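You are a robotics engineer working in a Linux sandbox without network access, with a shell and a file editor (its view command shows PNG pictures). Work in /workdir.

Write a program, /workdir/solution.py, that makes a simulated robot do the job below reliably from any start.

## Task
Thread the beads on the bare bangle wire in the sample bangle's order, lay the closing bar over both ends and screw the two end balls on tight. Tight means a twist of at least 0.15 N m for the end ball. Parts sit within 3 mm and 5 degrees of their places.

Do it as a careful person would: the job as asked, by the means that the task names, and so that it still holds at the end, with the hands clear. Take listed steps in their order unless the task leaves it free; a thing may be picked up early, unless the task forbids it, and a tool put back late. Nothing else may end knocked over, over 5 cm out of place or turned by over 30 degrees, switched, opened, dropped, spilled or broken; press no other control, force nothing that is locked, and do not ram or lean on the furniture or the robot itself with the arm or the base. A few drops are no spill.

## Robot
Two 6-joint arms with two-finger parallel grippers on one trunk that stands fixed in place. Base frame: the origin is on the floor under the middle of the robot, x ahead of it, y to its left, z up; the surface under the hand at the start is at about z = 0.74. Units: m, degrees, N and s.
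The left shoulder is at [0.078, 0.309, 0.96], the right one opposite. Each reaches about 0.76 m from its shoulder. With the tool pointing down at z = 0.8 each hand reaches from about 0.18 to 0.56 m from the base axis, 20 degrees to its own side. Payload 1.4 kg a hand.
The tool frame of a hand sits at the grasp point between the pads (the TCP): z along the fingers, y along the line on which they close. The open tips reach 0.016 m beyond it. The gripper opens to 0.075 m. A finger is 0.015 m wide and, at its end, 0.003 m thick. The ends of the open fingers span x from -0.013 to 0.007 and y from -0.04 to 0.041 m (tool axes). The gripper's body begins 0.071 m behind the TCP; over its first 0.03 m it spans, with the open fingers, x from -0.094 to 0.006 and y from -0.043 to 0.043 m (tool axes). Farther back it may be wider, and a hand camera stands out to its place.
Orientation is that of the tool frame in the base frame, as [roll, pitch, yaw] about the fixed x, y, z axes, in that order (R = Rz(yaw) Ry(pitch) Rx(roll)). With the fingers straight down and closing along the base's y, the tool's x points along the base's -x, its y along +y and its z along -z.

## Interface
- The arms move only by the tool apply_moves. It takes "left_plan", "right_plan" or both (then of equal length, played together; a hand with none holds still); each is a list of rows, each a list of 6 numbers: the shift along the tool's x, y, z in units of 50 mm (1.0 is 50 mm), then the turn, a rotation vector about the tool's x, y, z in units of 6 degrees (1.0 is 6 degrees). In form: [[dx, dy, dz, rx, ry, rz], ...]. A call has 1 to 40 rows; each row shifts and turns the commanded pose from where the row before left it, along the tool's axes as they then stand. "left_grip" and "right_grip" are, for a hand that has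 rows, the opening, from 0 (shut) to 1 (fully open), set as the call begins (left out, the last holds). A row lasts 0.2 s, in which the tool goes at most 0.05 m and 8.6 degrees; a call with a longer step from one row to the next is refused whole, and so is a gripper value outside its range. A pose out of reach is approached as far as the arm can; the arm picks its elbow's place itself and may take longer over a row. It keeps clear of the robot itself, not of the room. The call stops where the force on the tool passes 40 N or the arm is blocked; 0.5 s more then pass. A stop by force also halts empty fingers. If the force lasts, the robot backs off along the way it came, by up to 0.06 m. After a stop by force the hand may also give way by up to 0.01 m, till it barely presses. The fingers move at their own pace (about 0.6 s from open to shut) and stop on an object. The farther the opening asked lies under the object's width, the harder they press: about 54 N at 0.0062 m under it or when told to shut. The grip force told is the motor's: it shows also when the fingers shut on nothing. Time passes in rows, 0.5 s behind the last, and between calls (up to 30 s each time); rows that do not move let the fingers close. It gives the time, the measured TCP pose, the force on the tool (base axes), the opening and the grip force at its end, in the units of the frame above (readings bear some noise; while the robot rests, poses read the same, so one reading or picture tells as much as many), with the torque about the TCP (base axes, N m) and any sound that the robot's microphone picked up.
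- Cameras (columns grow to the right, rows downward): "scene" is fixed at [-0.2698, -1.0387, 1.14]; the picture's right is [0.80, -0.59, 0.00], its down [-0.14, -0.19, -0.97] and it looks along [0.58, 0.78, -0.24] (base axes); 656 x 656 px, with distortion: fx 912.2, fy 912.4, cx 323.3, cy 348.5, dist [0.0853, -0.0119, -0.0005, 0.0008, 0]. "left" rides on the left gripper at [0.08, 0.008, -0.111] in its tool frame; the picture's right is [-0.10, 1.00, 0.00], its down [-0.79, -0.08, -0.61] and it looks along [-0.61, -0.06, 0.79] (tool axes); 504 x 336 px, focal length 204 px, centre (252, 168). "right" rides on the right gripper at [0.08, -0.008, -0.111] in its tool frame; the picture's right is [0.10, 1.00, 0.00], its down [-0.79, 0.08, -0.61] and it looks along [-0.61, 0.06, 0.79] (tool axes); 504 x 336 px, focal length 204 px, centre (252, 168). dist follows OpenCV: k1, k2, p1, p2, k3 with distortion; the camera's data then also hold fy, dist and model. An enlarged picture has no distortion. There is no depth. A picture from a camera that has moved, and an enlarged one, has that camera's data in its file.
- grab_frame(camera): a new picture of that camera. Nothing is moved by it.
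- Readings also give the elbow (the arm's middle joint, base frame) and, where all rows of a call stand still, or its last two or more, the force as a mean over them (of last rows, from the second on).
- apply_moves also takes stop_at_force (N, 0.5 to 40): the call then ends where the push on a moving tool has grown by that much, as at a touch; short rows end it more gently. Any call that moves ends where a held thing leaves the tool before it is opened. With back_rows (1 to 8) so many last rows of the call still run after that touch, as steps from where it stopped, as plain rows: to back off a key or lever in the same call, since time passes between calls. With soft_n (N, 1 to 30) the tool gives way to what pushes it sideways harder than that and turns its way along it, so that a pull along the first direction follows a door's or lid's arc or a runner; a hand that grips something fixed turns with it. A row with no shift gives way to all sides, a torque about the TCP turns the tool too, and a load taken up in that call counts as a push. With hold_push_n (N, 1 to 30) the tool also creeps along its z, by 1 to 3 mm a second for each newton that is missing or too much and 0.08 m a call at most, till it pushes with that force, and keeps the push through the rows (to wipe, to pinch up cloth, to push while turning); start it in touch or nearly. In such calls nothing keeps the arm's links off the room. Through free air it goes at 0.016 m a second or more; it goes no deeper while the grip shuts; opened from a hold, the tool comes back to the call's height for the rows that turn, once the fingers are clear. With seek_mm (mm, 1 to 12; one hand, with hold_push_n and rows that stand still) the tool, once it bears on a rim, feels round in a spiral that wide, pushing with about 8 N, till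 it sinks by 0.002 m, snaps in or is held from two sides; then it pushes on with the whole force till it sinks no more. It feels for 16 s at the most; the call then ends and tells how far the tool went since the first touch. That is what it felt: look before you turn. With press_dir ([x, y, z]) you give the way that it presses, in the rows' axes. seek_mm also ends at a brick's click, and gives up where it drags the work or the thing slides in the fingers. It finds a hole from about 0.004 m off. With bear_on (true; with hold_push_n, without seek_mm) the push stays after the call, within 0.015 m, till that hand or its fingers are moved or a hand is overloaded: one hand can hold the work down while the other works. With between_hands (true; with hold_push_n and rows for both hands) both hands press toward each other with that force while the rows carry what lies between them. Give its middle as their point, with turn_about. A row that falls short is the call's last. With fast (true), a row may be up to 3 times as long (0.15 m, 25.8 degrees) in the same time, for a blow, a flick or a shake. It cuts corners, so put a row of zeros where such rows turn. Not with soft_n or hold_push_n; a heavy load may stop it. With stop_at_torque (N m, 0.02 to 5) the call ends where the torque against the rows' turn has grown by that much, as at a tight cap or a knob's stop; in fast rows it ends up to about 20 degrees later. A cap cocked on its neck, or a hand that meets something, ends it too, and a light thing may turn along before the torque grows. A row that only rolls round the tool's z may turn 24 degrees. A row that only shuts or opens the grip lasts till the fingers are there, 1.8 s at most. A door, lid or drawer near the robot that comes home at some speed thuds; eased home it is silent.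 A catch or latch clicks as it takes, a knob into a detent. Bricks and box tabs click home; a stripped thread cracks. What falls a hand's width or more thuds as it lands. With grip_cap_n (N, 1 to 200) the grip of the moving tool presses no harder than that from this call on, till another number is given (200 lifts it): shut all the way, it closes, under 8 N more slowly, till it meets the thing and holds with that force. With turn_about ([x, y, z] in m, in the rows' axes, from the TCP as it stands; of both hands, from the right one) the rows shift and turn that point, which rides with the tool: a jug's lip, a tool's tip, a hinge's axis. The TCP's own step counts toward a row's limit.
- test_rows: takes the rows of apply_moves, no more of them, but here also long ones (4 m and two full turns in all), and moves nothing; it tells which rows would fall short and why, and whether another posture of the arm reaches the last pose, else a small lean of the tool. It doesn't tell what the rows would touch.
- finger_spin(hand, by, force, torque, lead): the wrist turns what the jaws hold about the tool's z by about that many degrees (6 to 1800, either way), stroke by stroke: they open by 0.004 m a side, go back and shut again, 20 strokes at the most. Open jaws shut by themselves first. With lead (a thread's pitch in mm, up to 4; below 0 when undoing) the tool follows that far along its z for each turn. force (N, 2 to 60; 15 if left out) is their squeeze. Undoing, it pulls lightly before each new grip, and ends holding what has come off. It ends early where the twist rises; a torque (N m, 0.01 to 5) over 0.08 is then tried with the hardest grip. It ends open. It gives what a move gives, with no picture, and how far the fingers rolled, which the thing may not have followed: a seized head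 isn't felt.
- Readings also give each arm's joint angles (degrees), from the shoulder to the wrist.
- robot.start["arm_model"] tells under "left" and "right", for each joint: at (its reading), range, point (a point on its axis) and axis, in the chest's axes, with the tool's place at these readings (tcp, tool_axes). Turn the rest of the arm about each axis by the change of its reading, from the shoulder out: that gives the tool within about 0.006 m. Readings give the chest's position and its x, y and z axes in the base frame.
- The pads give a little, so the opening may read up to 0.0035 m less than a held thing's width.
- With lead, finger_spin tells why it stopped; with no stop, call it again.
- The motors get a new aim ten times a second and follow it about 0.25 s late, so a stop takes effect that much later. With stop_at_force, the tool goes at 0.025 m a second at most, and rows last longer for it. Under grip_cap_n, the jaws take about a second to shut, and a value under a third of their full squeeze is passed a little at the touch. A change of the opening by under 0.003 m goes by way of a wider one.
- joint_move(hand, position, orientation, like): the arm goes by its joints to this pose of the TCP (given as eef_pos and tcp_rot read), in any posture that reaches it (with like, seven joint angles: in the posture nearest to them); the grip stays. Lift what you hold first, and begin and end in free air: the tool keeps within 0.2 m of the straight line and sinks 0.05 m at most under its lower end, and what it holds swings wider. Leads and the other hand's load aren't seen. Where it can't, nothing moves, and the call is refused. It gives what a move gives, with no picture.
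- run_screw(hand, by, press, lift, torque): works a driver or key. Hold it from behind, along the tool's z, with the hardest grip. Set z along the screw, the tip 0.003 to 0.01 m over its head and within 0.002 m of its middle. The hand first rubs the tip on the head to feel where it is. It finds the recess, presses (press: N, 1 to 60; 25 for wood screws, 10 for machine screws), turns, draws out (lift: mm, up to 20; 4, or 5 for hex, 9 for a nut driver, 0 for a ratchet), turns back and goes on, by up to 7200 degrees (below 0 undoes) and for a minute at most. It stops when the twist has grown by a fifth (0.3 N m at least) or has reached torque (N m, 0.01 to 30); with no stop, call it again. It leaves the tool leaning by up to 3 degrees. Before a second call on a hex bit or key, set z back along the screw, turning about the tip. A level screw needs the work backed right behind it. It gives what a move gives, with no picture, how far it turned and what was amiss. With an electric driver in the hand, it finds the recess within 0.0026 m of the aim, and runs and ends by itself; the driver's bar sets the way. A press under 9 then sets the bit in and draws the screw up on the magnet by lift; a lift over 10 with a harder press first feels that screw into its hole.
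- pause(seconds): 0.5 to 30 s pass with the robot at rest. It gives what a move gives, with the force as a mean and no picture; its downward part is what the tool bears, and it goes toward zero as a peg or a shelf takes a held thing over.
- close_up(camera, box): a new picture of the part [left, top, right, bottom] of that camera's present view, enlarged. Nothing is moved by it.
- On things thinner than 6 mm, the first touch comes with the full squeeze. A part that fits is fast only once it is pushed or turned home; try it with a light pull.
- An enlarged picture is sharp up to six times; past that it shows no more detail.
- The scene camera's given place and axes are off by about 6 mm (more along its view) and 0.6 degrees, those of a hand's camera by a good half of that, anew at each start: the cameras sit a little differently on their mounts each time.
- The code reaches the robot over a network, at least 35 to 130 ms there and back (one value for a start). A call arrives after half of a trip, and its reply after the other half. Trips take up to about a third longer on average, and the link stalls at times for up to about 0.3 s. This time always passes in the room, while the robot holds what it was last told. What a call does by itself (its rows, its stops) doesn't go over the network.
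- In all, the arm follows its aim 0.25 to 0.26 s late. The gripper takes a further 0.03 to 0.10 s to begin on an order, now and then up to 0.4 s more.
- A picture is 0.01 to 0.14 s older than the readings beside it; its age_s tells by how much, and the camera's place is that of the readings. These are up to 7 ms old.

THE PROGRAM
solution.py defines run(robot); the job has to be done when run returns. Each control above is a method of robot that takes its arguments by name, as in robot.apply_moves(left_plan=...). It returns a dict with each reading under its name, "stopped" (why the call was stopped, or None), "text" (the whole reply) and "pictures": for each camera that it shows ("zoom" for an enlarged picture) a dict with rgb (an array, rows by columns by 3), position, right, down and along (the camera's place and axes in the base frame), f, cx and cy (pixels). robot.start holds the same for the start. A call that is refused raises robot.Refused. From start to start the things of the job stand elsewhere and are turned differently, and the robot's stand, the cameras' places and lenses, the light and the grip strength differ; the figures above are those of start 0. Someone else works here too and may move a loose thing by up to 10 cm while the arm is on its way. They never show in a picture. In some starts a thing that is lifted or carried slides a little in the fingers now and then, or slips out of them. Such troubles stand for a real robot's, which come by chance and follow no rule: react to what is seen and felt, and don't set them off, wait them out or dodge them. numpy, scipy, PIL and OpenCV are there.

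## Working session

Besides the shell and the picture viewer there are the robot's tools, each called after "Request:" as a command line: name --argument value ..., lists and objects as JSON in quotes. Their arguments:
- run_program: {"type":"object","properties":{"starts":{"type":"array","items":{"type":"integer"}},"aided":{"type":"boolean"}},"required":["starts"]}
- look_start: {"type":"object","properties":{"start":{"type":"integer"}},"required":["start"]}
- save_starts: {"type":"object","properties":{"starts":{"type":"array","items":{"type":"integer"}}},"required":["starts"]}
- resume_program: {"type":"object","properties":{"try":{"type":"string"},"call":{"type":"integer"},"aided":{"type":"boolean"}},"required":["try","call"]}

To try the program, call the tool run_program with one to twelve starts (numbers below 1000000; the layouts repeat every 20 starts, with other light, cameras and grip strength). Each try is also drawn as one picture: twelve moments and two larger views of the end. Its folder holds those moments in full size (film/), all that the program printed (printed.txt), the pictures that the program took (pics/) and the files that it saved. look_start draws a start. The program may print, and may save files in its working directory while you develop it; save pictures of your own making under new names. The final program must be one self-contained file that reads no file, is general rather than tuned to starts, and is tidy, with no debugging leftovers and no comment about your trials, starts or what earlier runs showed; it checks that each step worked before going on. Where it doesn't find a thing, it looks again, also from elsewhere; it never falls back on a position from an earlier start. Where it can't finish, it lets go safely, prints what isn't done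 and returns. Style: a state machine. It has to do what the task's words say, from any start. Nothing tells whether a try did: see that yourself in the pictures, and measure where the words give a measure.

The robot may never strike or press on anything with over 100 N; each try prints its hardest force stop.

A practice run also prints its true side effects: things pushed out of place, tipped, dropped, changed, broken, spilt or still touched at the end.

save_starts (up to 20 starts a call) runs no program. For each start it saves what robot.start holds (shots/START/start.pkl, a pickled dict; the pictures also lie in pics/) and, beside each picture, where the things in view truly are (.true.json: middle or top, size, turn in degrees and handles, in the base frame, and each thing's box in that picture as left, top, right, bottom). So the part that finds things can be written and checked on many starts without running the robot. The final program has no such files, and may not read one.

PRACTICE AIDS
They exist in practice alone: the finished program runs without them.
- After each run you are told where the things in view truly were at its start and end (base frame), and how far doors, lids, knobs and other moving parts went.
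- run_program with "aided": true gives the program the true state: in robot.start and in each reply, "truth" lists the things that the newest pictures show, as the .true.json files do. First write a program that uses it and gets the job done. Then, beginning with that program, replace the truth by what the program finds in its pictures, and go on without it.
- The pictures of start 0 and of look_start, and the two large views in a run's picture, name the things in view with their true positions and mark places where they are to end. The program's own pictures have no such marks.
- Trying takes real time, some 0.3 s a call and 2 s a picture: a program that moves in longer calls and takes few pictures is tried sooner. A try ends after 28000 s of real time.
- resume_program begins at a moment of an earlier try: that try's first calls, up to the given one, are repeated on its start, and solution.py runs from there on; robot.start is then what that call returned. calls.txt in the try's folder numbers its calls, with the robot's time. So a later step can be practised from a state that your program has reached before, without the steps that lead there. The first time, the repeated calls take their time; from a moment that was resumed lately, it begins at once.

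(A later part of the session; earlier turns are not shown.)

```bash
cd /workdir && cat src/00_base.py src/10_kin.py src/20_view.py src/30_round.py
```

```text
"""Make a bangle like the sample: thread the beads, lay the closing bar, screw on the end balls."""
import itertools
from dataclasses import dataclass, field

import cv2
import numpy as np
from scipy.optimize import least_squares
from scipy.spatial.transform import Rotation

# Sizes of the parts and of the work place (m).
TABLE_Z = 0.74
BOARD_HEIGHT = 0.007
RADIUS = 0.008
BEAD_HEIGHT = 0.012
BALL_HEIGHT = 0.015
WIRE_RADIUS = 0.002
WIRE_SPAN = 0.072
WIRE_TOP_Z = TABLE_Z + 0.127
BAR_SIZE = np.array([0.092, 0.016, 0.005])
BAR_REST_Z = TABLE_Z + 0.0185
CLEAR_Z = TABLE_Z + 0.215
UP = np.array([0.0, 0.0, 1.0])


class Trouble(Exception):
    """A step did not work out."""


# ---------------------------------------------------------------- geometry

def unit(v):
    v = np.asarray(v, float)
    return v / np.linalg.norm(v, axis=-1, keepdims=True)


def norm(v):
    return np.linalg.norm(v, axis=-1)


def turn(vector):
    return Rotation.from_rotvec(vector).as_matrix()


def turn_vector(matrix):
    return Rotation.from_matrix(matrix).as_rotvec()


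def pose(rotation, position):
    out = np.eye(4)
    out[:3, :3], out[:3, 3] = rotation, position
    return out


def upright(yaw, position, tilt=0.0):
    """A frame with this heading, whose z leans that way by the tilt (degrees)."""
    return pose(Rotation.from_euler('ZY', [yaw, tilt], degrees=True).as_matrix(), position)


def shifted(frame, shift):
    return pose(frame[:3, :3], frame[:3, 3] + shift)


def place(frame, points):
    """Points given in a frame, in the axes that the frame is given in."""
    return np.asarray(points) @ frame[:3, :3].T + frame[:3, 3]


def local(frame, points):
    return (np.asarray(points) - frame[:3, 3]) @ frame[:3, :3]


def tool_rotation(yaw, pitch, roll=0.0):
    """Fingers straight down, then swung out by pitch toward the heading yaw (degrees)."""
    return Rotation.from_euler('ZYZ', [yaw, 180 - pitch, roll], degrees=True).as_matrix()


def pose_with(rotation, tool_point, position):
    """The tool pose that puts a point of the tool at a position."""
    return pose(rotation, np.asarray(position) - rotation @ tool_point)


def heading(v):
    return float(np.degrees(np.arctan2(v[1], v[0])))


def level(degrees):
    a = np.radians(degrees)
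    return np.stack([np.cos(a), np.sin(a), np.zeros_like(a)], -1)


def wrap(degrees, period=360.0):
    return (degrees + period / 2) % period - period / 2


def circle(n):
    return level(np.arange(n) * 360.0 / n)[:, :2]
# ---------------------------------------------------------------- arms

JOINTS = [0, 1, 3, 4, 5, 6]
HAND_MASS_POINT = np.array([-0.0445, 0.0, -0.12])
CAMERA_POINT = np.array([0.087, 0.0, -0.12])


class Chain:
    """Kinematics of one arm, and how the true hand and camera lie off the readings.

    errors: joint offsets (6), sag of the three pitch joints (3), shift of the arm's foot (3),
    turn (3) and shift (3) of the camera on its mount.
    """
    USUAL_ERRORS = np.r_[np.zeros(6), np.radians([0.5, 0.5, 2.0]), np.zeros(9)]
    ERROR_SCALE = np.r_[np.radians([0.5, 0.6, 0.6, 3, 3, 3]), np.radians([0.7, 1, 2]), 0.015, 0.008, 0.01,
                        np.radians([0.3] * 3), 0.004, 0.004, 0.008]

    def __init__(self, start, side):
        model, chest = start['arm_model'][side], np.array(start['chest position'])
        self.side = side
        self.zero = np.radians(model['at'])[JOINTS]
        self.limits = np.radians(model['range'])[JOINTS]
        self.points = np.array(model['point'])[JOINTS] + chest
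        self.axes = unit(np.array(model['axis'])[JOINTS])
        self.tool = pose(Rotation.from_matrix(np.transpose(model['tool_axes'])).as_matrix(), model['tcp'] + chest)
        self.foot = self.points[0]
        self.given_mount = np.linalg.inv(self.read_pose(start)) @ camera_pose(start['pictures'][side])
        self.errors = self.USUAL_ERRORS.copy()
        self.table_tone = np.zeros(3)

    def read_pose(self, reading):
        rotation = Rotation.from_euler('xyz', reading[self.side + '_tcp_rot'], degrees=True)
        return pose(rotation.as_matrix(), reading[self.side + '_eef_pos'])

    def read_joints(self, reading):
        seed = np.radians(reading[self.side + '_joint angles'])[JOINTS]
        return self.invert(self.read_pose(reading), seed, self.nominal, self.limits + [-0.05, 0.05])[0]

    def links(self, q):
        """The tool pose, and each joint's axis and a point on it."""
        frame, axes, points = np.eye(4), np.empty((6, 3)), np.empty((6, 3))
        for i, rotation in enumerate(turn(self.axes * (q - self.zero)[:, None])):
            axes[i], points[i] = frame[:3, :3] @ self.axes[i], place(frame, self.points[i])
            frame = frame @ pose(rotation, self.points[i] - rotation @ self.points[i])
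        return frame @ self.tool, axes, points

    def nominal(self, q):
        return self.links(q)[0]

    def jacobian(self, q, tool_point=(0.0, 0.0, 0.0)):
        tool, axes, points = self.links(q)
        return np.vstack([np.cross(axes, place(tool, tool_point) - points).T, axes.T])

    def wrist_spheres(self, q):
        """Spheres that cover the wrist and the forearm's end: x, y, z (tool axes) and radius."""
        tool, axes, points = self.links(q)
        middle = points[4] - 0.039 * axes[4]
        centres = [*np.linspace(points[5], middle, 3), *np.linspace(middle, points[3], 4),
                   *np.linspace(middle, middle + 0.07 * axes[4], 4), *np.linspace(points[3], points[2], 10)[:4]]
        return np.c_[local(tool, centres), np.full(len(centres), 0.035)]

    def true(self, q):
        bent = q + self.errors[:6]
        bent[1:4] -= self.errors[6:9] * (self.jacobian(q, HAND_MASS_POINT)[2, 1:4] + [0.35, 0.25, 0.05])
        tool = self.nominal(bent)
        return shifted(tool, self.offset(tool[:3, 3]))

    def offset(self, point):
        """The shift of the whole arm, and that the hand travels a little less far than it is read to."""
        return self.errors[9:12] - [0.007, 0.014, 0] * (point - [0.4, self.foot[1] / 2, 0])

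    @property
    def mount(self):
        return self.given_mount @ pose(turn(self.errors[12:15]), self.errors[15:18])

    def bearing(self, point):
        return heading(point - self.foot)

    def solve(self, goal, seed, spare=0.004):
        """Joint angles for a true tool pose. The elbow keeps some reach to spare, as a straight arm is unsteady."""
        upper, lower = np.diff(self.points[1:4], axis=0)
        outward = self.offset(goal[:3, 3]) @ level(self.bearing(goal[:3, 3]))
        spare += max(outward, -outward - 0.008, 0)
        limits = self.limits + [0.03, -0.03]
        limits[2, 0] = (self.zero[2] - np.arccos(unit(upper) @ unit(lower))
                        + 2 * np.arccos(1 - spare / (norm(upper) + norm(lower))))
        return self.invert(goal, seed, self.true, limits)

    def reaches(self, goal, spare=0.01):
        """Whether the arm gets to a pose without folding up, and with the camera clear of the robot's trunk."""
        q, miss = self.solve(goal, self.zero, spare)
        camera = place(self.nominal(q), CAMERA_POINT)
        over_trunk = camera[2] > 0.92 and norm((camera - self.foot)[:2]) > 0.115
        return miss < 3e-4 and q[1] > np.radians(-28) and (camera[0] > 0.205 or abs(camera[1]) > 0.48 or over_trunk)

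    def invert(self, goal, q, forward, limits):
        """Joint angles for a tool pose, and by how much they miss it."""
        weights = np.array([1, 1, 1, 0.2, 0.2, 0.2])
        for _ in range(25):
            now = forward(q)
            miss = weights * np.r_[goal[:3, 3] - now[:3, 3], turn_vector(goal[:3, :3] @ now[:3, :3].T)]
            jac = weights[:, None] * self.jacobian(q)
            for _ in range(2):
                step = np.linalg.solve(jac.T @ jac + 2e-5 * np.eye(6), jac.T @ miss)
                jac[:, np.clip(q + step, *limits.T) == q] = 0
            if np.abs(step).max() < 1e-5:
                break
            q = np.clip(q + step * min(1.0, 0.4 / np.abs(step).max()), *limits.T)
        return q, norm(miss)


def finger_corners(opening, side):
    """The corners of one finger (tool axes)."""
    outline = [(0.007, 0.016, 0.003), (-0.006, 0.016, 0.003), (-0.075, -0.06, 0.0055), (0.007, -0.06, 0.0055)]
    return np.array([[x, side * (opening / 2 + t), z] for x, z, thick in outline for t in (0, thick)])
# ---------------------------------------------------------------- pictures

OPPONENT_COLOURS = np.float32([[1 / 3, 1 / 3, 1 / 3], [0.8, -0.8, 0], [-0.4, -0.4, 0.8]])
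TONE_AXES = OPPONENT_COLOURS * np.float32([[1], [2.5], [2.5]])
TONE_FLOOR = 12


def camera_pose(picture):
    axes = np.transpose([picture['right'], picture['down'], picture['along']])
    return pose(Rotation.from_matrix(axes).as_matrix(), picture['position'])


class View:
    """A picture with its pinhole camera."""

    def __init__(self, rgb, focal, centre, frame):
        self.rgb, self.focal, self.centre, self.frame = rgb, focal, np.asarray(centre, float), frame

    @property
    def eye(self):
        return self.frame[:3, 3]

    @property
    def matrix(self):
        return np.array([[self.focal, 0, self.centre[0]], [0, self.focal, self.centre[1]], [0, 0, 1]])

    def project(self, points):
        p = local(self.frame, points)
        return self.centre + self.focal * p[..., :2] / np.maximum(p[..., 2:], 1e-4)

    def ray(self, pixels):
        xy = (np.asarray(pixels, float) - self.centre) / self.focal
        return unit(np.concatenate([xy, np.ones_like(xy[..., :1])], -1)) @ self.frame[:3, :3].T

    def on_level(self, pixels, z):
        return meet_level(self.eye, self.ray(pixels), z)

    def pixels(self, step=1):
        rows, columns = self.rgb.shape[:2]
        return np.stack(np.meshgrid(np.arange(0.0, columns, step), np.arange(0.0, rows, step)), -1)

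    def shows(self, points, margin=0.0):
        pixels = self.project(points)
        return np.all((pixels >= margin) & (pixels <= np.array(self.rgb.shape[1::-1]) - 1 - margin), -1)

    def covered(self, bodies, margin):
        """The mask of convex bodies, each given by its corners, with a margin in pixels."""
        mask = np.zeros(self.rgb.shape[:2], np.uint8)
        for corners in bodies:
            hull = cv2.convexHull(np.clip(self.project(corners), -2e4, 2e4).astype(np.int32))
            cv2.polylines(cv2.fillConvexPoly(mask, hull, 1), [hull], True, 1, 2 * margin)
        return mask

    def facing(self, point, pixel_size, half):
        """The part round a point, as an upright camera aimed at it would see it: balls are circles there."""
        along = unit(point - self.eye)
        right = unit(np.cross(along, UP + [1e-3, 0, 0]))
        frame = pose(np.transpose([right, np.cross(along, right), along]), self.eye)
        out = View(None, norm(point - self.eye) / pixel_size, [half, half], frame)
        shrink = self.focal / out.focal
        source = cv2.GaussianBlur(self.rgb, (0, 0), 0.45 * shrink) if shrink > 1.3 else self.rgb
        warp = self.matrix @ self.frame[:3, :3].T @ frame[:3, :3] @ np.linalg.inv(out.matrix)
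        out.rgb = cv2.warpPerspective(source, warp, (2 * half + 1,) * 2, borderMode=cv2.BORDER_REPLICATE,
                                      flags=cv2.INTER_CUBIC | cv2.WARP_INVERSE_MAP)
        return out


class HandView(View):
    """A picture of a hand's camera, which keeps the joint angles it was taken at."""

    def __init__(self, picture, chain, joints):
        super().__init__(picture['rgb'], picture['f'], [picture['cx'] - 0.5, picture['cy'] - 0.5], None)
        self.chain, self.joints = chain, joints
        self.put(chain.true(joints))

    def put(self, tool):
        self.tool, self.frame = tool, tool @ self.chain.mount

    @property
    def table_tone(self):
        return self.chain.table_tone


def meet_level(eye, rays, z):
    return eye + rays * (z - eye[..., 2:]) / np.minimum(rays[..., 2:], -1e-3)


def sample(image, pixels):
    pixels = np.asarray(pixels, np.float32)
    shape = pixels.shape[:-1] + image.shape[2:]
    if not pixels.size:
        return np.zeros(shape, image.dtype)
    flat = pixels.reshape(-1, pixels.shape[-2], 2)
    return cv2.remap(image, flat[..., 0], flat[..., 1], cv2.INTER_LINEAR, borderMode=cv2.BORDER_REPLICATE).reshape(shape)


def tones(rgb, blur=0.7):
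    """Lightness, redness and blueness on a log scale, where exposure and colour cast are mere offsets."""
    return cv2.transform(np.log(cv2.GaussianBlur(rgb.astype(np.float32), (0, 0), blur) + TONE_FLOOR), TONE_AXES)


def rgb_of(tone):
    return np.exp(np.linalg.solve(TONE_AXES, tone)) - TONE_FLOOR
# ---------------------------------------------------------------- beads and balls in pictures

# Redness and blueness of each kind of round part against the table's.
PALETTE = {'white': (-0.06, 0.19), 'teal': (-1.84, 1.09), 'pink': (1.12, 0.24), 'yellow': (0.27, -2.13),
           'purple': (0.64, 1.44), 'red': (2.31, -0.69), 'orange': (1.31, -1.86), 'blue': (-1.12, 2.04),
           'ball': (0.28, -1.32)}


@dataclass(eq=False)
class Sighting:
    """A round thing in one picture."""
    view: View
    ray: np.ndarray
    distance: float
    roundness: float
    kind: str
    free: float

    def at(self, z=TABLE_Z + RADIUS):
        return meet_level(self.view.eye, self.view.frame[:3, :3] @ self.ray, z)


def colour_of(tone):
    """The palette's name for a tone that is given against the table's, or None."""
    misses = {name: norm(tone[1:] - np.array(hue)) / (0.13 + 0.3 * norm(hue)) for name, hue in PALETTE.items()}
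    name = min(misses, key=misses.get)
    return name if misses[name] < 1 else None


def kind_of(tone, table_tone):
    """The kind of round part with a tone that is given against the table's. Gold is paler than yellow."""
    name = colour_of(tone)
    if name in ('yellow', 'ball'):
        _, green, blue = rgb_of(tone + table_tone) / rgb_of(table_tone)
        return 'ball' if blue > green * (0.27 + 0.15 * green) else 'yellow'
    return None if name == 'white' and tone[0] < -0.8 else name


def is_stand(tone):
    return (tone[..., 1] < -0.8) & (np.abs(tone[..., 2] - 0.6) < 0.7)


def is_ground(tone):
    """Whether tones, given against the table's, are those of the table, a beading board or the stand's foot."""
    return (np.abs(tone[..., 1]) < 0.25) & (np.abs(tone[..., 2]) < 0.62) & (tone[..., 0] > -1.25) | is_stand(tone)


def round_spots(view, floor=0.12):
    """Places on the table where a bead-sized disc stands out from all that is round it."""
    middle = view.on_level(np.array(view.rgb.shape[1::-1]) / 2, TABLE_Z)
    size = RADIUS * view.focal / norm(middle - view.eye)
    step = max(2, int(size / 6))
    pixels = view.pixels(step)
    points = view.on_level(pixels, TABLE_Z + RADIUS)
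    rays = unit(points - view.eye)
    across = unit(np.cross(rays, view.frame[:3, 1]))
    a, b = (view.project(points + RADIUS * e) - pixels for e in (across, np.cross(rays, across)))
    image = tones(view.rgb, max(0.8, size / 12))
    steps = [norm(sample(image, pixels + 0.7 * (a * c + b * s)) - sample(image, pixels + 1.25 * (a * c + b * s)))
             for c, s in circle(20)]
    score = np.sort(steps, 0)[2:9].mean(0)
    score[(points[..., 0] < 0.13) | (points[..., 0] > 0.92) | (np.abs(points[..., 1]) > 0.75)] = 0
    peaks = (score > floor) & (score == cv2.dilate(score, np.ones((7, 7), np.uint8)))
    return sorted(zip(score[peaks], points[peaks]), key=lambda spot: -spot[0])


def fit_round(view, point):
    """Fit the outline of the bead-sized ball that lies about at a point."""
    radius = 32.0
    patch = view.facing(point, RADIUS / radius, 60)
    image = tones(patch.rgb, max(1.0, 0.5 * patch.focal / view.focal))
    spokes = circle(72)
    centre = patch.centre.copy()
    design = np.c_[spokes, np.ones(len(spokes))]
    for reach in (9, 4):
        radii = radius + np.arange(-reach, reach + 0.1, 0.5)
        along = centre + spokes[:, None] * radii[:, None]
        best = norm(sample(image, along + spokes[:, None]) - sample(image, along - spokes[:, None])).argmax(1)
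        edge, found = centre + spokes * radii[best, None], (best > 0) & (best < len(radii) - 1)
        for scale in (4, 2, 1.5, 1, 1, 1):
            miss = norm(edge - centre) - radius
            weight = found / (1 + (miss / scale) ** 2) + 1e-6
            step = np.linalg.lstsq(design * weight[:, None], miss * weight, rcond=None)[0]
            centre, radius = centre + step[:2], radius + step[2]
    inside = np.median(image[norm(patch.pixels() - np.clip(centre, 30, 90)) < 26], 0) - view.table_tone
    ring = sample(image, centre + 46 * spokes) - view.table_tone
    return Sighting(view, patch.ray(centre) @ view.frame[:3, :3], RADIUS * patch.focal / max(radius, 1.0),
                    np.mean(found & (np.abs(miss) < 2)), kind_of(inside, view.table_tone), np.mean(is_ground(ring)))


def sight_round_parts(view):
    """The beads and balls that a picture shows on the table."""
    out = []
    for contrast, point in round_spots(view):
        size = RADIUS * view.focal / local(view.frame, point)[2]
        if size < 4.2 or not view.shows(point, 1.2 * size) or any(norm(s.at() - point) < 0.01 for s in out):
            continue
        seen = fit_round(view, point)
        if (seen.kind and seen.roundness > 0.42 and seen.free > 0.6 and (seen.kind == 'white' or contrast > 0.5)
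                and 0.8 < seen.distance / norm(point - view.eye) < 1.35):
            out.append(seen)
    return out
```

```bash
cd /workdir && cat src/35_shape.py src/40_calib.py src/45_layout.py
```

```text
# ---------------------------------------------------------------- exact shapes in close pictures

@dataclass(eq=False)
class Shape:
    """Points on the edges of a body, each with its direction and the normals of the two faces that meet there.

    Edges that are not solid must be missing in a picture: they mark where a rod has ended.
    """
    points: np.ndarray
    tangents: np.ndarray
    normals: np.ndarray
    sharp: np.ndarray
    solid: np.ndarray

    @classmethod
    def of(cls, edges, missing=()):
        columns = [np.broadcast_arrays(*edge, i < len(edges)) for i, edge in enumerate([*edges, *missing])]
        points, tangents, first, second, sharp, solid = (np.concatenate(c) for c in zip(*columns))
        return cls(points, unit(tangents), np.stack([first, second], 1), sharp[:, 0], solid[:, 0])

    @classmethod
    def joined(cls, pieces, frame, view):
        """What a picture shows of a body made of several shapes, each at its place. Each hides those before it."""
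        columns, hidden = [], view.covered([], 1)
        for shape, own in reversed(pieces):
            points, rotation = place(frame @ own, shape.points), own[:3, :3].T
            shown = view.shows(points, 3) & (sample(hidden, view.project(points)) == 0)
            hidden |= view.covered([points[shape.solid]], 1)
            columns.append([column[shown] for column in (place(own, shape.points), shape.tangents @ rotation,
                                                         shape.normals @ rotation, shape.sharp, shape.solid)])
        return cls(*(np.concatenate(c) for c in zip(*columns)))

    def seen_from(self, eye):
        front = np.einsum('nij,nj->ni', self.normals, eye - self.points) > 0
        return np.where(self.sharp, front.any(1), front[:, 0] != front[:, 1])


def rim(radius, centre, normal):
    """The edge of an upright hole."""
    out = level(np.arange(0, 360, 10))
    return centre + radius * out, np.cross(UP, out), normal, normal, True


def lathe(profile, sharp):
    """The edges of a turned body. The profile gives radius and height in mm, from the bottom up."""
    out = level(np.arange(0, 360, 6))
    before, after = (level(np.arange(0, 360, 6) + half) for half in (-3, 3))
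    profile = np.array(profile) / 1000
    runs = np.diff(profile, axis=0)
    edges = []
    for i, ((r, h), (dr, dh)) in enumerate(zip(profile, runs)):
        if i:
            below = runs[i - 1, 1] * out - runs[i - 1, 0] * UP
            edges.append((r * out + h * UP, np.cross(UP, out), below, dh * out - dr * UP, i in sharp))
        count = round(dh / (0.09 * profile[:, 0].max()))
        for t in (np.arange(count) + 0.5) / max(count, 1):
            edges.append(((r + t * dr) * out + (h + t * dh) * UP, dr * out + dh * UP,
                          dh * before - dr * UP, dh * after - dr * UP, False))
    return edges


def cuboid(size):
    edges = []
    for along, first, second in (np.roll(np.eye(3), k, 0) for k in range(3)):
        steps = np.arange(0.001, size @ along, 0.0015 if size @ along > 0.03 else 0.0007)[:, None] - size @ along / 2
        for a, b in itertools.product((first, -first), (second, -second)):
            edges.append(((a + b) * size / 2 + steps * along, along, a, b, True))
    return edges


BEAD = Shape.of(lathe([(0, -6), (6.17, -6), (7.43, -4), (7.93, -1.7), (7.93, 1.7), (7.43, 4), (6.17, 6), (0, 6)], (1, 6))
                + [rim(0.0035, side * 0.006 * UP, side * UP) for side in (-1, 1)])
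BALL = Shape.of(lathe([(0, -7.5), (5.58, -7.5), (7.3, -5.1), (7.95, -2), (7.95, 1.75), (6.8, 5.3), (4.15, 7.5),
                       (0, 7.5)], (1,)) + [rim(0.0028, -0.0075 * UP, -UP)])
BALL_MOUTH = Shape.of([rim(radius, -0.0075 * UP, -UP) for radius in (0.0027, 0.0029, 0.0056)])
BAR_HOLES = np.outer([-0.5, 0.5], [WIRE_SPAN, 0, 0])
BAR = Shape.of(cuboid(BAR_SIZE) + [rim(0.0032, hole + UP * BAR_SIZE / 2, UP) for hole in BAR_HOLES])
THREAD = [(1.97, -5.9), (1.95, -0.8), (0.7, 0), (0, 0)]
OVER_THE_TIP = lathe([(1.97, 1), (1.97, 6)], ())
WIRE_END = Shape.of(lathe([(1.97, -11)] + THREAD, (1,)), missing=OVER_THE_TIP)
WIRE_STUB = Shape.of(lathe(THREAD, ()), missing=OVER_THE_TIP)
WIRE_PIECE = Shape.of(lathe([(1.97, -1), (1.97, 1)], ()))


@dataclass(eq=False)
class Fit:
    """Where one picture shows a body, and the share of its edges that the picture bears out."""
    frame: np.ndarray
    support: float
    view: View

    @property
    def position(self):
        return self.frame[:3, 3]

    @property
    def axis(self):
        return self.frame[:3, 2]


class Edges:
    """The edges that a picture shows round a point."""

    def __init__(self, view, point, reach, pixel_size=0.0001, in_front=()):
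        self.view, self.pixel_size = view, pixel_size
        self.patch = view.facing(point, pixel_size, int(reach / pixel_size))
        self.hidden = self.patch.covered(in_front, int(0.001 / pixel_size))
        blur = max(1.2, 0.7 * self.patch.focal / view.focal)
        light = (self.patch.rgb / np.float32(255)) ** 1.5
        image = cv2.transform(cv2.GaussianBlur(light, (0, 0), blur), OPPONENT_COLOURS)
        self.faint = 0.018 * (cv2.blur(image[..., 0], (15, 15)) + 0.01)
        self.slopes = [cv2.Sobel(image, -1, *order, scale=1 / 8) for order in ((1, 0), (0, 1))]
        self.maps = None

    def outline(self, shape, frame, solid=True):
        """The visible edge points of a body: in space, in the patch, and their normals in the patch."""
        seen = shape.seen_from(local(frame, self.view.eye)) & (shape.solid == solid)
        points, tangents = place(frame, shape.points[seen]), shape.tangents[seen] @ frame[:3, :3].T
        free = sample(self.hidden, self.patch.project(points)) == 0
        points, tangents = points[free], tangents[free]
        pixels = self.patch.project(points)
        along = unit(self.patch.project(points + 1e-5 * tangents) - pixels + 1e-12)
        return points, pixels, along[:, ::-1] * [1, -1]

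    @staticmethod
    def strength(across, along, faint):
        return np.maximum(across - along, 0) / (across + faint)

    def search(self, shape, frame, reach):
        """The body shifted across the line of sight to where its outline matches best, and the match."""
        if self.maps is None:
            gx, gy = self.slopes
            slopes = [norm(gx * c + gy * s) for c, s in np.float32(circle(24)[:12])]
            strengths = [self.strength(slopes[k], slopes[k - 6], self.faint) for k in range(12)]
            self.maps = [cv2.blur(cv2.dilate(s, None, iterations=2), (3, 3)) for s in strengths]
        span, count = int(reach / self.pixel_size), 1
        score = np.zeros((2 * span + 1,) * 2, np.float32)
        for solid, tally in ((True, np.add), (False, np.subtract)):
            _, pixels, normals = self.outline(shape, frame, solid)
            count += solid * len(pixels)
            bins = np.round(np.arctan2(normals[:, 1], normals[:, 0]) * 12 / np.pi).astype(int) % 12
            for (u, v), k in zip(np.clip(np.round(pixels).astype(int), span, len(self.maps[0]) - span - 1), bins):
                tally(score, self.maps[k][v - span:v + span + 1, u - span:u + span + 1], out=score)
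        _, best, _, where = cv2.minMaxLoc(score)
        scale = norm(frame[:3, 3] - self.view.eye) / self.patch.focal
        return shifted(frame, self.patch.frame[:3, :2] @ (np.array(where) - span) * scale), best / count

    def misses(self, shape, frame, reach):
        """How far, in pixels, the picture's edges lie off the outline, how clear they are, and the derivatives."""
        points, pixels, normals = self.outline(shape, frame)
        if len(points) < 8:
            return np.zeros(1), np.zeros(1), np.zeros((1, 6))
        offsets = np.arange(-reach, reach + 0.1, 0.25)
        gx, gy = (sample(s, pixels[:, None] + normals[:, None] * offsets[:, None]) for s in self.slopes)
        c, s = normals.T[..., None, None]
        across, along = cv2.blur(norm(gx * c + gy * s), (5, 1)), norm(gy * c - gx * s)
        rows, best = np.arange(len(points)), across.argmax(1)
        clear = self.strength(across[rows, best], along[rows, best], sample(self.faint, pixels))
        clear *= (best > 0) & (best < len(offsets) - 1)
        pull = normals @ self.patch.frame[:3, :2].T
        sight = (points - self.view.eye) / local(self.patch.frame, points)[:, 2:]
        pull = pull - np.sum(pull * sight, 1, keepdims=True) * self.patch.frame[:3, 2]
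        pull *= self.patch.focal / local(self.patch.frame, points)[:, 2:]
        return offsets[best], clear, np.c_[pull, np.cross(points - frame[:3, 3], pull)]

    def fit(self, shape, frame, depth=0.01, tilt=0.01, spin=0.01):
        """Move the body till its outline lies on the picture's edges. The rest says how far off it may be."""
        sight, axis, moved = unit(frame[:3, 3] - self.view.eye), frame[:3, 2], np.zeros(6)
        prior = np.diag([1e4] * 3 + [np.radians(tilt) ** -2] * 3)
        prior[:3, :3] += np.outer(sight, sight) / depth ** 2
        prior[3:, 3:] += np.outer(axis, axis) * (np.radians(spin) ** -2 - np.radians(tilt) ** -2)
        for reach, scale in ((7, 4), (6, 3), (4, 2), (3, 1.2), (3, 0.8), (3, 0.8)):
            miss, clear, slope = self.misses(shape, frame, reach)
            weighted = slope.T * clear / (1 + (miss / scale) ** 2)
            step = np.linalg.solve(weighted @ slope + prior, weighted @ miss - prior @ moved)
            frame, moved = pose(turn(step[3:]) @ frame[:3, :3], frame[:3, 3] + step[:3]), moved + step
        return Fit(frame, float(np.mean((clear > 0.25) & (np.abs(miss) < 1.3))), self.view)

    def find(self, shape, frames, reach, keep=1, **leeway):
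        """The best fit that comes of several guesses, each of which may be off by the reach."""
        found = sorted((self.search(shape, frame, reach) for frame in frames), key=lambda f: -f[1])
        return max((self.fit(shape, frame, **leeway) for frame, _ in found[:keep]), key=lambda f: f.support)
# ---------------------------------------------------------------- calibration

def fingertips(opening):
    """The points of the two fingers that stand out farthest in the hand's picture (tool axes)."""
    return np.array([[0.0065, side * (opening / 2 + 0.0017), 0.015] for side in (-1, 1)])


def measure_table_tone(views):
    found = []
    for view in views:
        points = view.on_level(view.pixels(4), TABLE_Z)
        image = tones(view.rgb)[::4, ::4][(np.abs(points[..., 0] - 0.52) < 0.28) & (np.abs(points[..., 1]) < 0.45)]
        if len(image) > 100:
            found.append(np.median(image[image[:, 0] >= np.median(image[:, 0])], 0))
    return np.median(found, 0)


def sight_fingertip(views, tip):
    """The ray to a fingertip in the camera's axes. It is what stays dark in all pictures."""
    mount = views[0].chain.given_mount
    in_tool = [View(v.rgb, v.focal, v.centre, mount) for v in views]
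    patches = [v.facing(tip, 0.0001, 130) for v in in_tool if v.shows(tip, 15)]
    grey = np.percentile([p.rgb.max(2) for p in patches], 75, axis=0)
    dark = grey < (np.percentile(grey, 1) + np.percentile(grey, 70)) / 2
    _, labels, stats, _ = cv2.connectedComponentsWithStats(dark.astype(np.uint8))
    rows, columns = np.nonzero(labels == 1 + stats[1:, cv2.CC_STAT_AREA].argmax())
    return patches[0].ray([columns[rows < rows.min() + 12].mean(), rows.min()]) @ mount[:3, :3]


def group_sightings(sightings, gate):
    """Sightings of one and the same thing, the nearest first."""
    groups = []
    for seen in sorted(sightings, key=lambda s: s.distance):
        def miss(group):
            point = local(seen.view.frame, group[0].at())
            return norm(np.cross(point, seen.ray))
        same = min((g for g in groups if g[0].kind == seen.kind), key=miss, default=None)
        if same and miss(same) < gate:
            same.append(seen)
        else:
            groups.append([seen])
    return groups


def rest_height(group):
    """Height of a round part's middle, by whether the table or a grey board shows round it."""
    view, point = group[0].view, group[0].at()
    ring = np.c_[point[:2] + 0.012 * circle(36), np.full(36, TABLE_Z + 0.004)]
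    ring = ring[norm(np.cross(ring - point, unit(point - view.eye))) > 1.25 * RADIUS]
    on_board = np.mean(sample(tones(view.rgb), view.project(ring))[:, 2] - view.table_tone[2] > 0.2) > 0.2
    return TABLE_Z + on_board * BOARD_HEIGHT + (BALL_HEIGHT if group[0].kind == 'ball' else BEAD_HEIGHT) / 2


def calibrate(views, sightings, opening):
    """Fit both arms' errors so that all pictures agree on where the beads and the fingertips are."""
    chains = list(dict.fromkeys(v.chain for v in views))
    tips = fingertips(opening)
    tip_rays = [np.array([sight_fingertip([v for v in views if v.chain is c], t) for t in tips]) for c in chains]
    stations = {}
    for view in views:
        stations.setdefault((view.chain, view.joints.tobytes()), []).append(view)
    central = [min((v for v in views if v.chain is c), key=lambda v: norm(v.eye[:2] - [0.35, 0])) for c in chains]
    size = len(chains) * len(Chain.ERROR_SCALE)

    def apply(x):
        for chain, part in zip(chains, np.split(x[:size], len(chains))):
            chain.errors = Chain.USUAL_ERRORS + part * Chain.ERROR_SCALE
        for same in stations.values():
            tool = same[0].chain.true(same[0].joints)
            for each in same:
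                each.put(tool)
        tip_miss = [unit(local(c.mount, tips)) - rays for c, rays in zip(chains, tip_rays)]
        off_reading = [(v.tool - v.chain.nominal(v.joints))[:3, 3] / [0.003, 0.007, 0.006] for v in central]
        return np.r_[x[:size], np.ravel(tip_miss) / 0.0007, np.ravel(off_reading)]

    def softened(miss):
        length = norm(miss)[:, None] + 1e-9
        return (miss / length * np.sqrt(4 * np.log1p(length ** 2 / 4))).ravel()

    clear = [s for s in sightings if s.kind != 'white' and s.roundness > 0.6 and s.free > 0.9]
    x = np.zeros(size)
    for gate in (0.09, 0.04, 0.02):
        apply(x)
        points = np.array([s.at() for s in clear])
        pairs = np.array([(i, j) for i, j in itertools.combinations(range(len(clear)), 2)
                          if clear[i].kind == clear[j].kind and norm(points[i] - points[j]) < gate])
        if len(pairs) < 20:
            raise Trouble('too few beads are in sight to check the cameras by')

        def pair_misses(y):
            prior = apply(y)
            at = np.array([s.at() for s in clear])
            return np.r_[prior, softened((at[pairs[:, 0]] - at[pairs[:, 1]]) / (gate / 8))]
        x = least_squares(pair_misses, x, max_nfev=8).x

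    apply(x)
    groups = [g for g in group_sightings([s for s in sightings if s.roundness > 0.55 and s.free > 0.9], 0.009)
              if len(g) > 1]
    marks = np.array([g[0].at(rest_height(g)) for g in groups])
    seen = [s for g in groups for s in g]
    index = np.repeat(np.arange(len(groups)), [len(g) for g in groups])
    rays = np.array([s.ray for s in seen])

    def ray_misses(y):
        prior, moves = apply(y), y[size:].reshape(-1, 3) / 1000
        frames = np.array([s.view.frame for s in seen])
        expected = np.einsum('ni,nij->nj', (marks + moves)[index] - frames[:, :3, 3], frames[:, :3, :3])
        return np.r_[prior, softened((unit(expected) - rays) / 0.0015), softened(moves[:, 2:] / 0.0005)]
    apply(least_squares(ray_misses, np.r_[x, np.zeros(marks.size)], max_nfev=12).x)
# ---------------------------------------------------------------- the things on the table

STAND_RADIUS = 0.05
STAND_TOP_Z = TABLE_Z + 0.012
BOARD_SIZE = np.array([0.22, 0.17])
SAMPLE_TOP_Z = TABLE_Z + 0.15
CHARM_DROP = 0.08
# The beads on one side of a bangle, from the charm up: to the side, below the wire's ends (m), and their lean (degrees).
BEAD_PLACES = [(0.02, 0.0775, 57), (0.029, 0.068, 36), (0.035, 0.056, 14), (0.036, 0.043, 0), (0.036, 0.0305, 0),
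               (0.036, 0.0185, 0)]
BEAD_COUNT = BAR_INDEX = 2 * len(BEAD_PLACES)


@dataclass(eq=False)
class Block:
    """An upright box with round corners, which the hands keep clear of."""
    middle: np.ndarray
    top: float
    size: tuple = (0.0, 0.0)
    yaw: float = 0.0
    radius: float = 0.0

    def beside(self, points):
        axes = level(np.array([self.yaw, self.yaw + 90]))
        out = np.abs((points - self.middle) @ axes.T) - np.divide(self.size, 2)
        return norm(np.maximum(out, 0)) + np.minimum(out.max(-1), 0) - self.radius

    def gap(self, points):
        out = np.stack([self.beside(points), points[..., 2] - self.top], -1)
        return norm(np.maximum(out, 0)) + np.minimum(out.max(-1), 0)


class TopView:
    """The table from above, put together from the hands' pictures."""
    CELL = 0.002

    def __init__(self, views, opening):
        self.views = views
        self.tones = [tones(v.rgb) - np.float32(v.table_tone) for v in views]
        self.open = [1 - v.covered([place(v.tool, finger_corners(opening, s)) for s in (-1, 1)], 8) for v in views]

    def patches(self, test, z, share=0.6, smooth=3, nearness=0):
        """The patches on a level whose tones pass a test in most pictures, the largest first.

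        The greater the nearness, the more the near pictures count.
        """
        grid = np.stack(np.meshgrid(np.arange(0.16, 0.92, self.CELL), np.arange(-0.8, 0.8, self.CELL), z), -1)[:, :, 0]
        passed, shown = np.zeros((2,) + grid.shape[:2])
        for view, image, free in zip(self.views, self.tones, self.open):
            pixels = view.project(grid)
            weight = sample(free, pixels) * view.shows(grid) / norm(grid - view.eye) ** nearness
            passed += weight * sample(test(image).astype(np.float32), pixels)
            shown += weight
        mask = (passed > share * shown + 1e-3).astype(np.uint8)
        for operation in (cv2.MORPH_CLOSE, cv2.MORPH_OPEN):
            mask = cv2.morphologyEx(mask, operation, cv2.getStructuringElement(cv2.MORPH_ELLIPSE, (smooth, smooth)))
        outlines = cv2.findContours(mask, cv2.RETR_EXTERNAL, cv2.CHAIN_APPROX_SIMPLE)[0]
        blocks = []
        for outline in sorted(outlines, key=cv2.contourArea, reverse=True):
            middle, size, yaw = cv2.minAreaRect(grid[outline[:, 0, 1], outline[:, 0, 0], :2].astype(np.float32))
            blocks.append(Block(np.r_[middle, z], z, (max(size), min(size)), wrap(yaw + 90 * (size[1] > size[0]), 180)))
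        return blocks

    def stand(self):
        for patch in self.patches(is_stand, STAND_TOP_Z, smooth=13):
            if np.abs(np.array(patch.size) - 2 * STAND_RADIUS).max() < 0.014 and abs(patch.middle[1]) < 0.35:
                return Block(patch.middle, STAND_TOP_Z, radius=STAND_RADIUS)
        raise Trouble('the stand is not in sight')

    def boards(self):
        patches = self.patches(lambda t: (t[..., 0] < -0.15) & (norm(t[..., 1:] - [-0.05, 0.42]) < 0.2),
                               TABLE_Z + BOARD_HEIGHT, 0.5, 11)
        return [Block(p.middle, p.top, BOARD_SIZE, p.yaw) for p in patches
                if np.abs(p.size - BOARD_SIZE + 0.018).max() < 0.02]

    def cups(self):
        """Dishes, which show round at the height of their rim, and taller cups."""
        patches = self.patches(lambda t: norm(t[..., 1:]) > 0.7, TABLE_Z + 0.04, 0.8, 15)
        return [Block(p.middle, TABLE_Z + (0.04 if p.size[0] - p.size[1] < 0.016 else 0.11), (p.size[0] - p.size[1], 0),
                      p.yaw, p.size[1] / 2) for p in patches if 0.04 < p.size[1] < 0.16 and abs(p.middle[1]) > 0.35]

    def bar(self):
        best = None
        for patch in self.patches(lambda t: t[..., 0] + np.minimum(t[..., 2], 0) < -1.05, BAR_REST_Z, 0.4, 5, nearness=4):
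            shown = [v for v in self.views if v.shows(patch.middle, 40)]
            if shown and 0.05 < patch.size[0] < 0.135 and patch.size[1] < 0.06:
                view = min(shown, key=lambda v: norm(v.eye - patch.middle))
                fit = find_bar(view, patch.middle, patch.yaw + np.arange(-15, 16, 3), 0.025, 0.0005)
                best = max(best or fit, fit, key=lambda f: f.support)
        return best.frame if best and best.support > 0.45 else None

    def sample(self):
        """Roughly, the frame of the sample bangle: a red charm, beads and a gold bar before a dark board."""
        def spots(pairs):
            return np.array([[0, side * y, -drop] for side in (1, -1) for y, drop, *_ in pairs])
        signs = [(spots([(0, CHARM_DROP)]), lambda t: t[..., 1] > 0.7),
                 (spots([(0.01, 0.0095), (0.025, 0.0095), (0.036, 0)]), lambda t: t[..., 2] < -0.6),
                 (spots([(0.005, 0.052), (0.018, 0.047), (0.021, 0.037), (0.021, 0.027)]), is_charcoal),
                 (spots(BEAD_PLACES), lambda t: ~is_charcoal(t))]
        masks = [[cv2.GaussianBlur(test(image) * np.float32(free), (0, 0), 1.8) for _, test in signs]
                 for image, free in zip(self.tones, self.open)]

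        def best(places):
            frames = np.array([upright(yaw, p) for p in places for yaw in range(-70, 71, 5)])
            points = [np.einsum('fij,nj->fni', frames[:, :3, :3], p) + frames[:, None, :3, 3] for p, _ in signs]
            scores = sum(np.prod([(sample(m, view.project(p)) * view.shows(p)).mean(1) + 0.05
                                  for m, p in zip(its_masks, points)], 0) for view, its_masks in zip(self.views, masks))
            return frames[scores.argmax()]

        charms = [p.middle + CHARM_DROP * UP for p in self.patches(signs[0][1], SAMPLE_TOP_Z - CHARM_DROP, 0.3, 1)
                  if p.size[0] < 0.03]
        if not charms:
            raise Trouble('the sample bangle is not in sight')
        rough, steps = best(charms)[:3, 3], np.arange(-0.006, 0.0061, 0.002)
        return best([rough + [x, y, 0] for x in steps for y in steps])


def is_charcoal(tone):
    return (tone[..., 0] < -0.65) & (norm(tone[..., 1:] - [0, 0.25]) < 0.5)


def find_bar(view, middle, yaws, reach, pixel_size):
    """Fit the closing bar, which lies flat near a place with one of these headings."""
    edges = Edges(view, middle, reach + 0.056, pixel_size)
    frame, _ = max((edges.search(BAR, upright(yaw, middle), reach) for yaw in yaws),
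                   key=lambda found: found[1])
    frame[:3, 3] = meet_level(view.eye, frame[:3, 3] - view.eye, middle[2])
    return edges.fit(BAR, frame, depth=0.005, spin=5)
```

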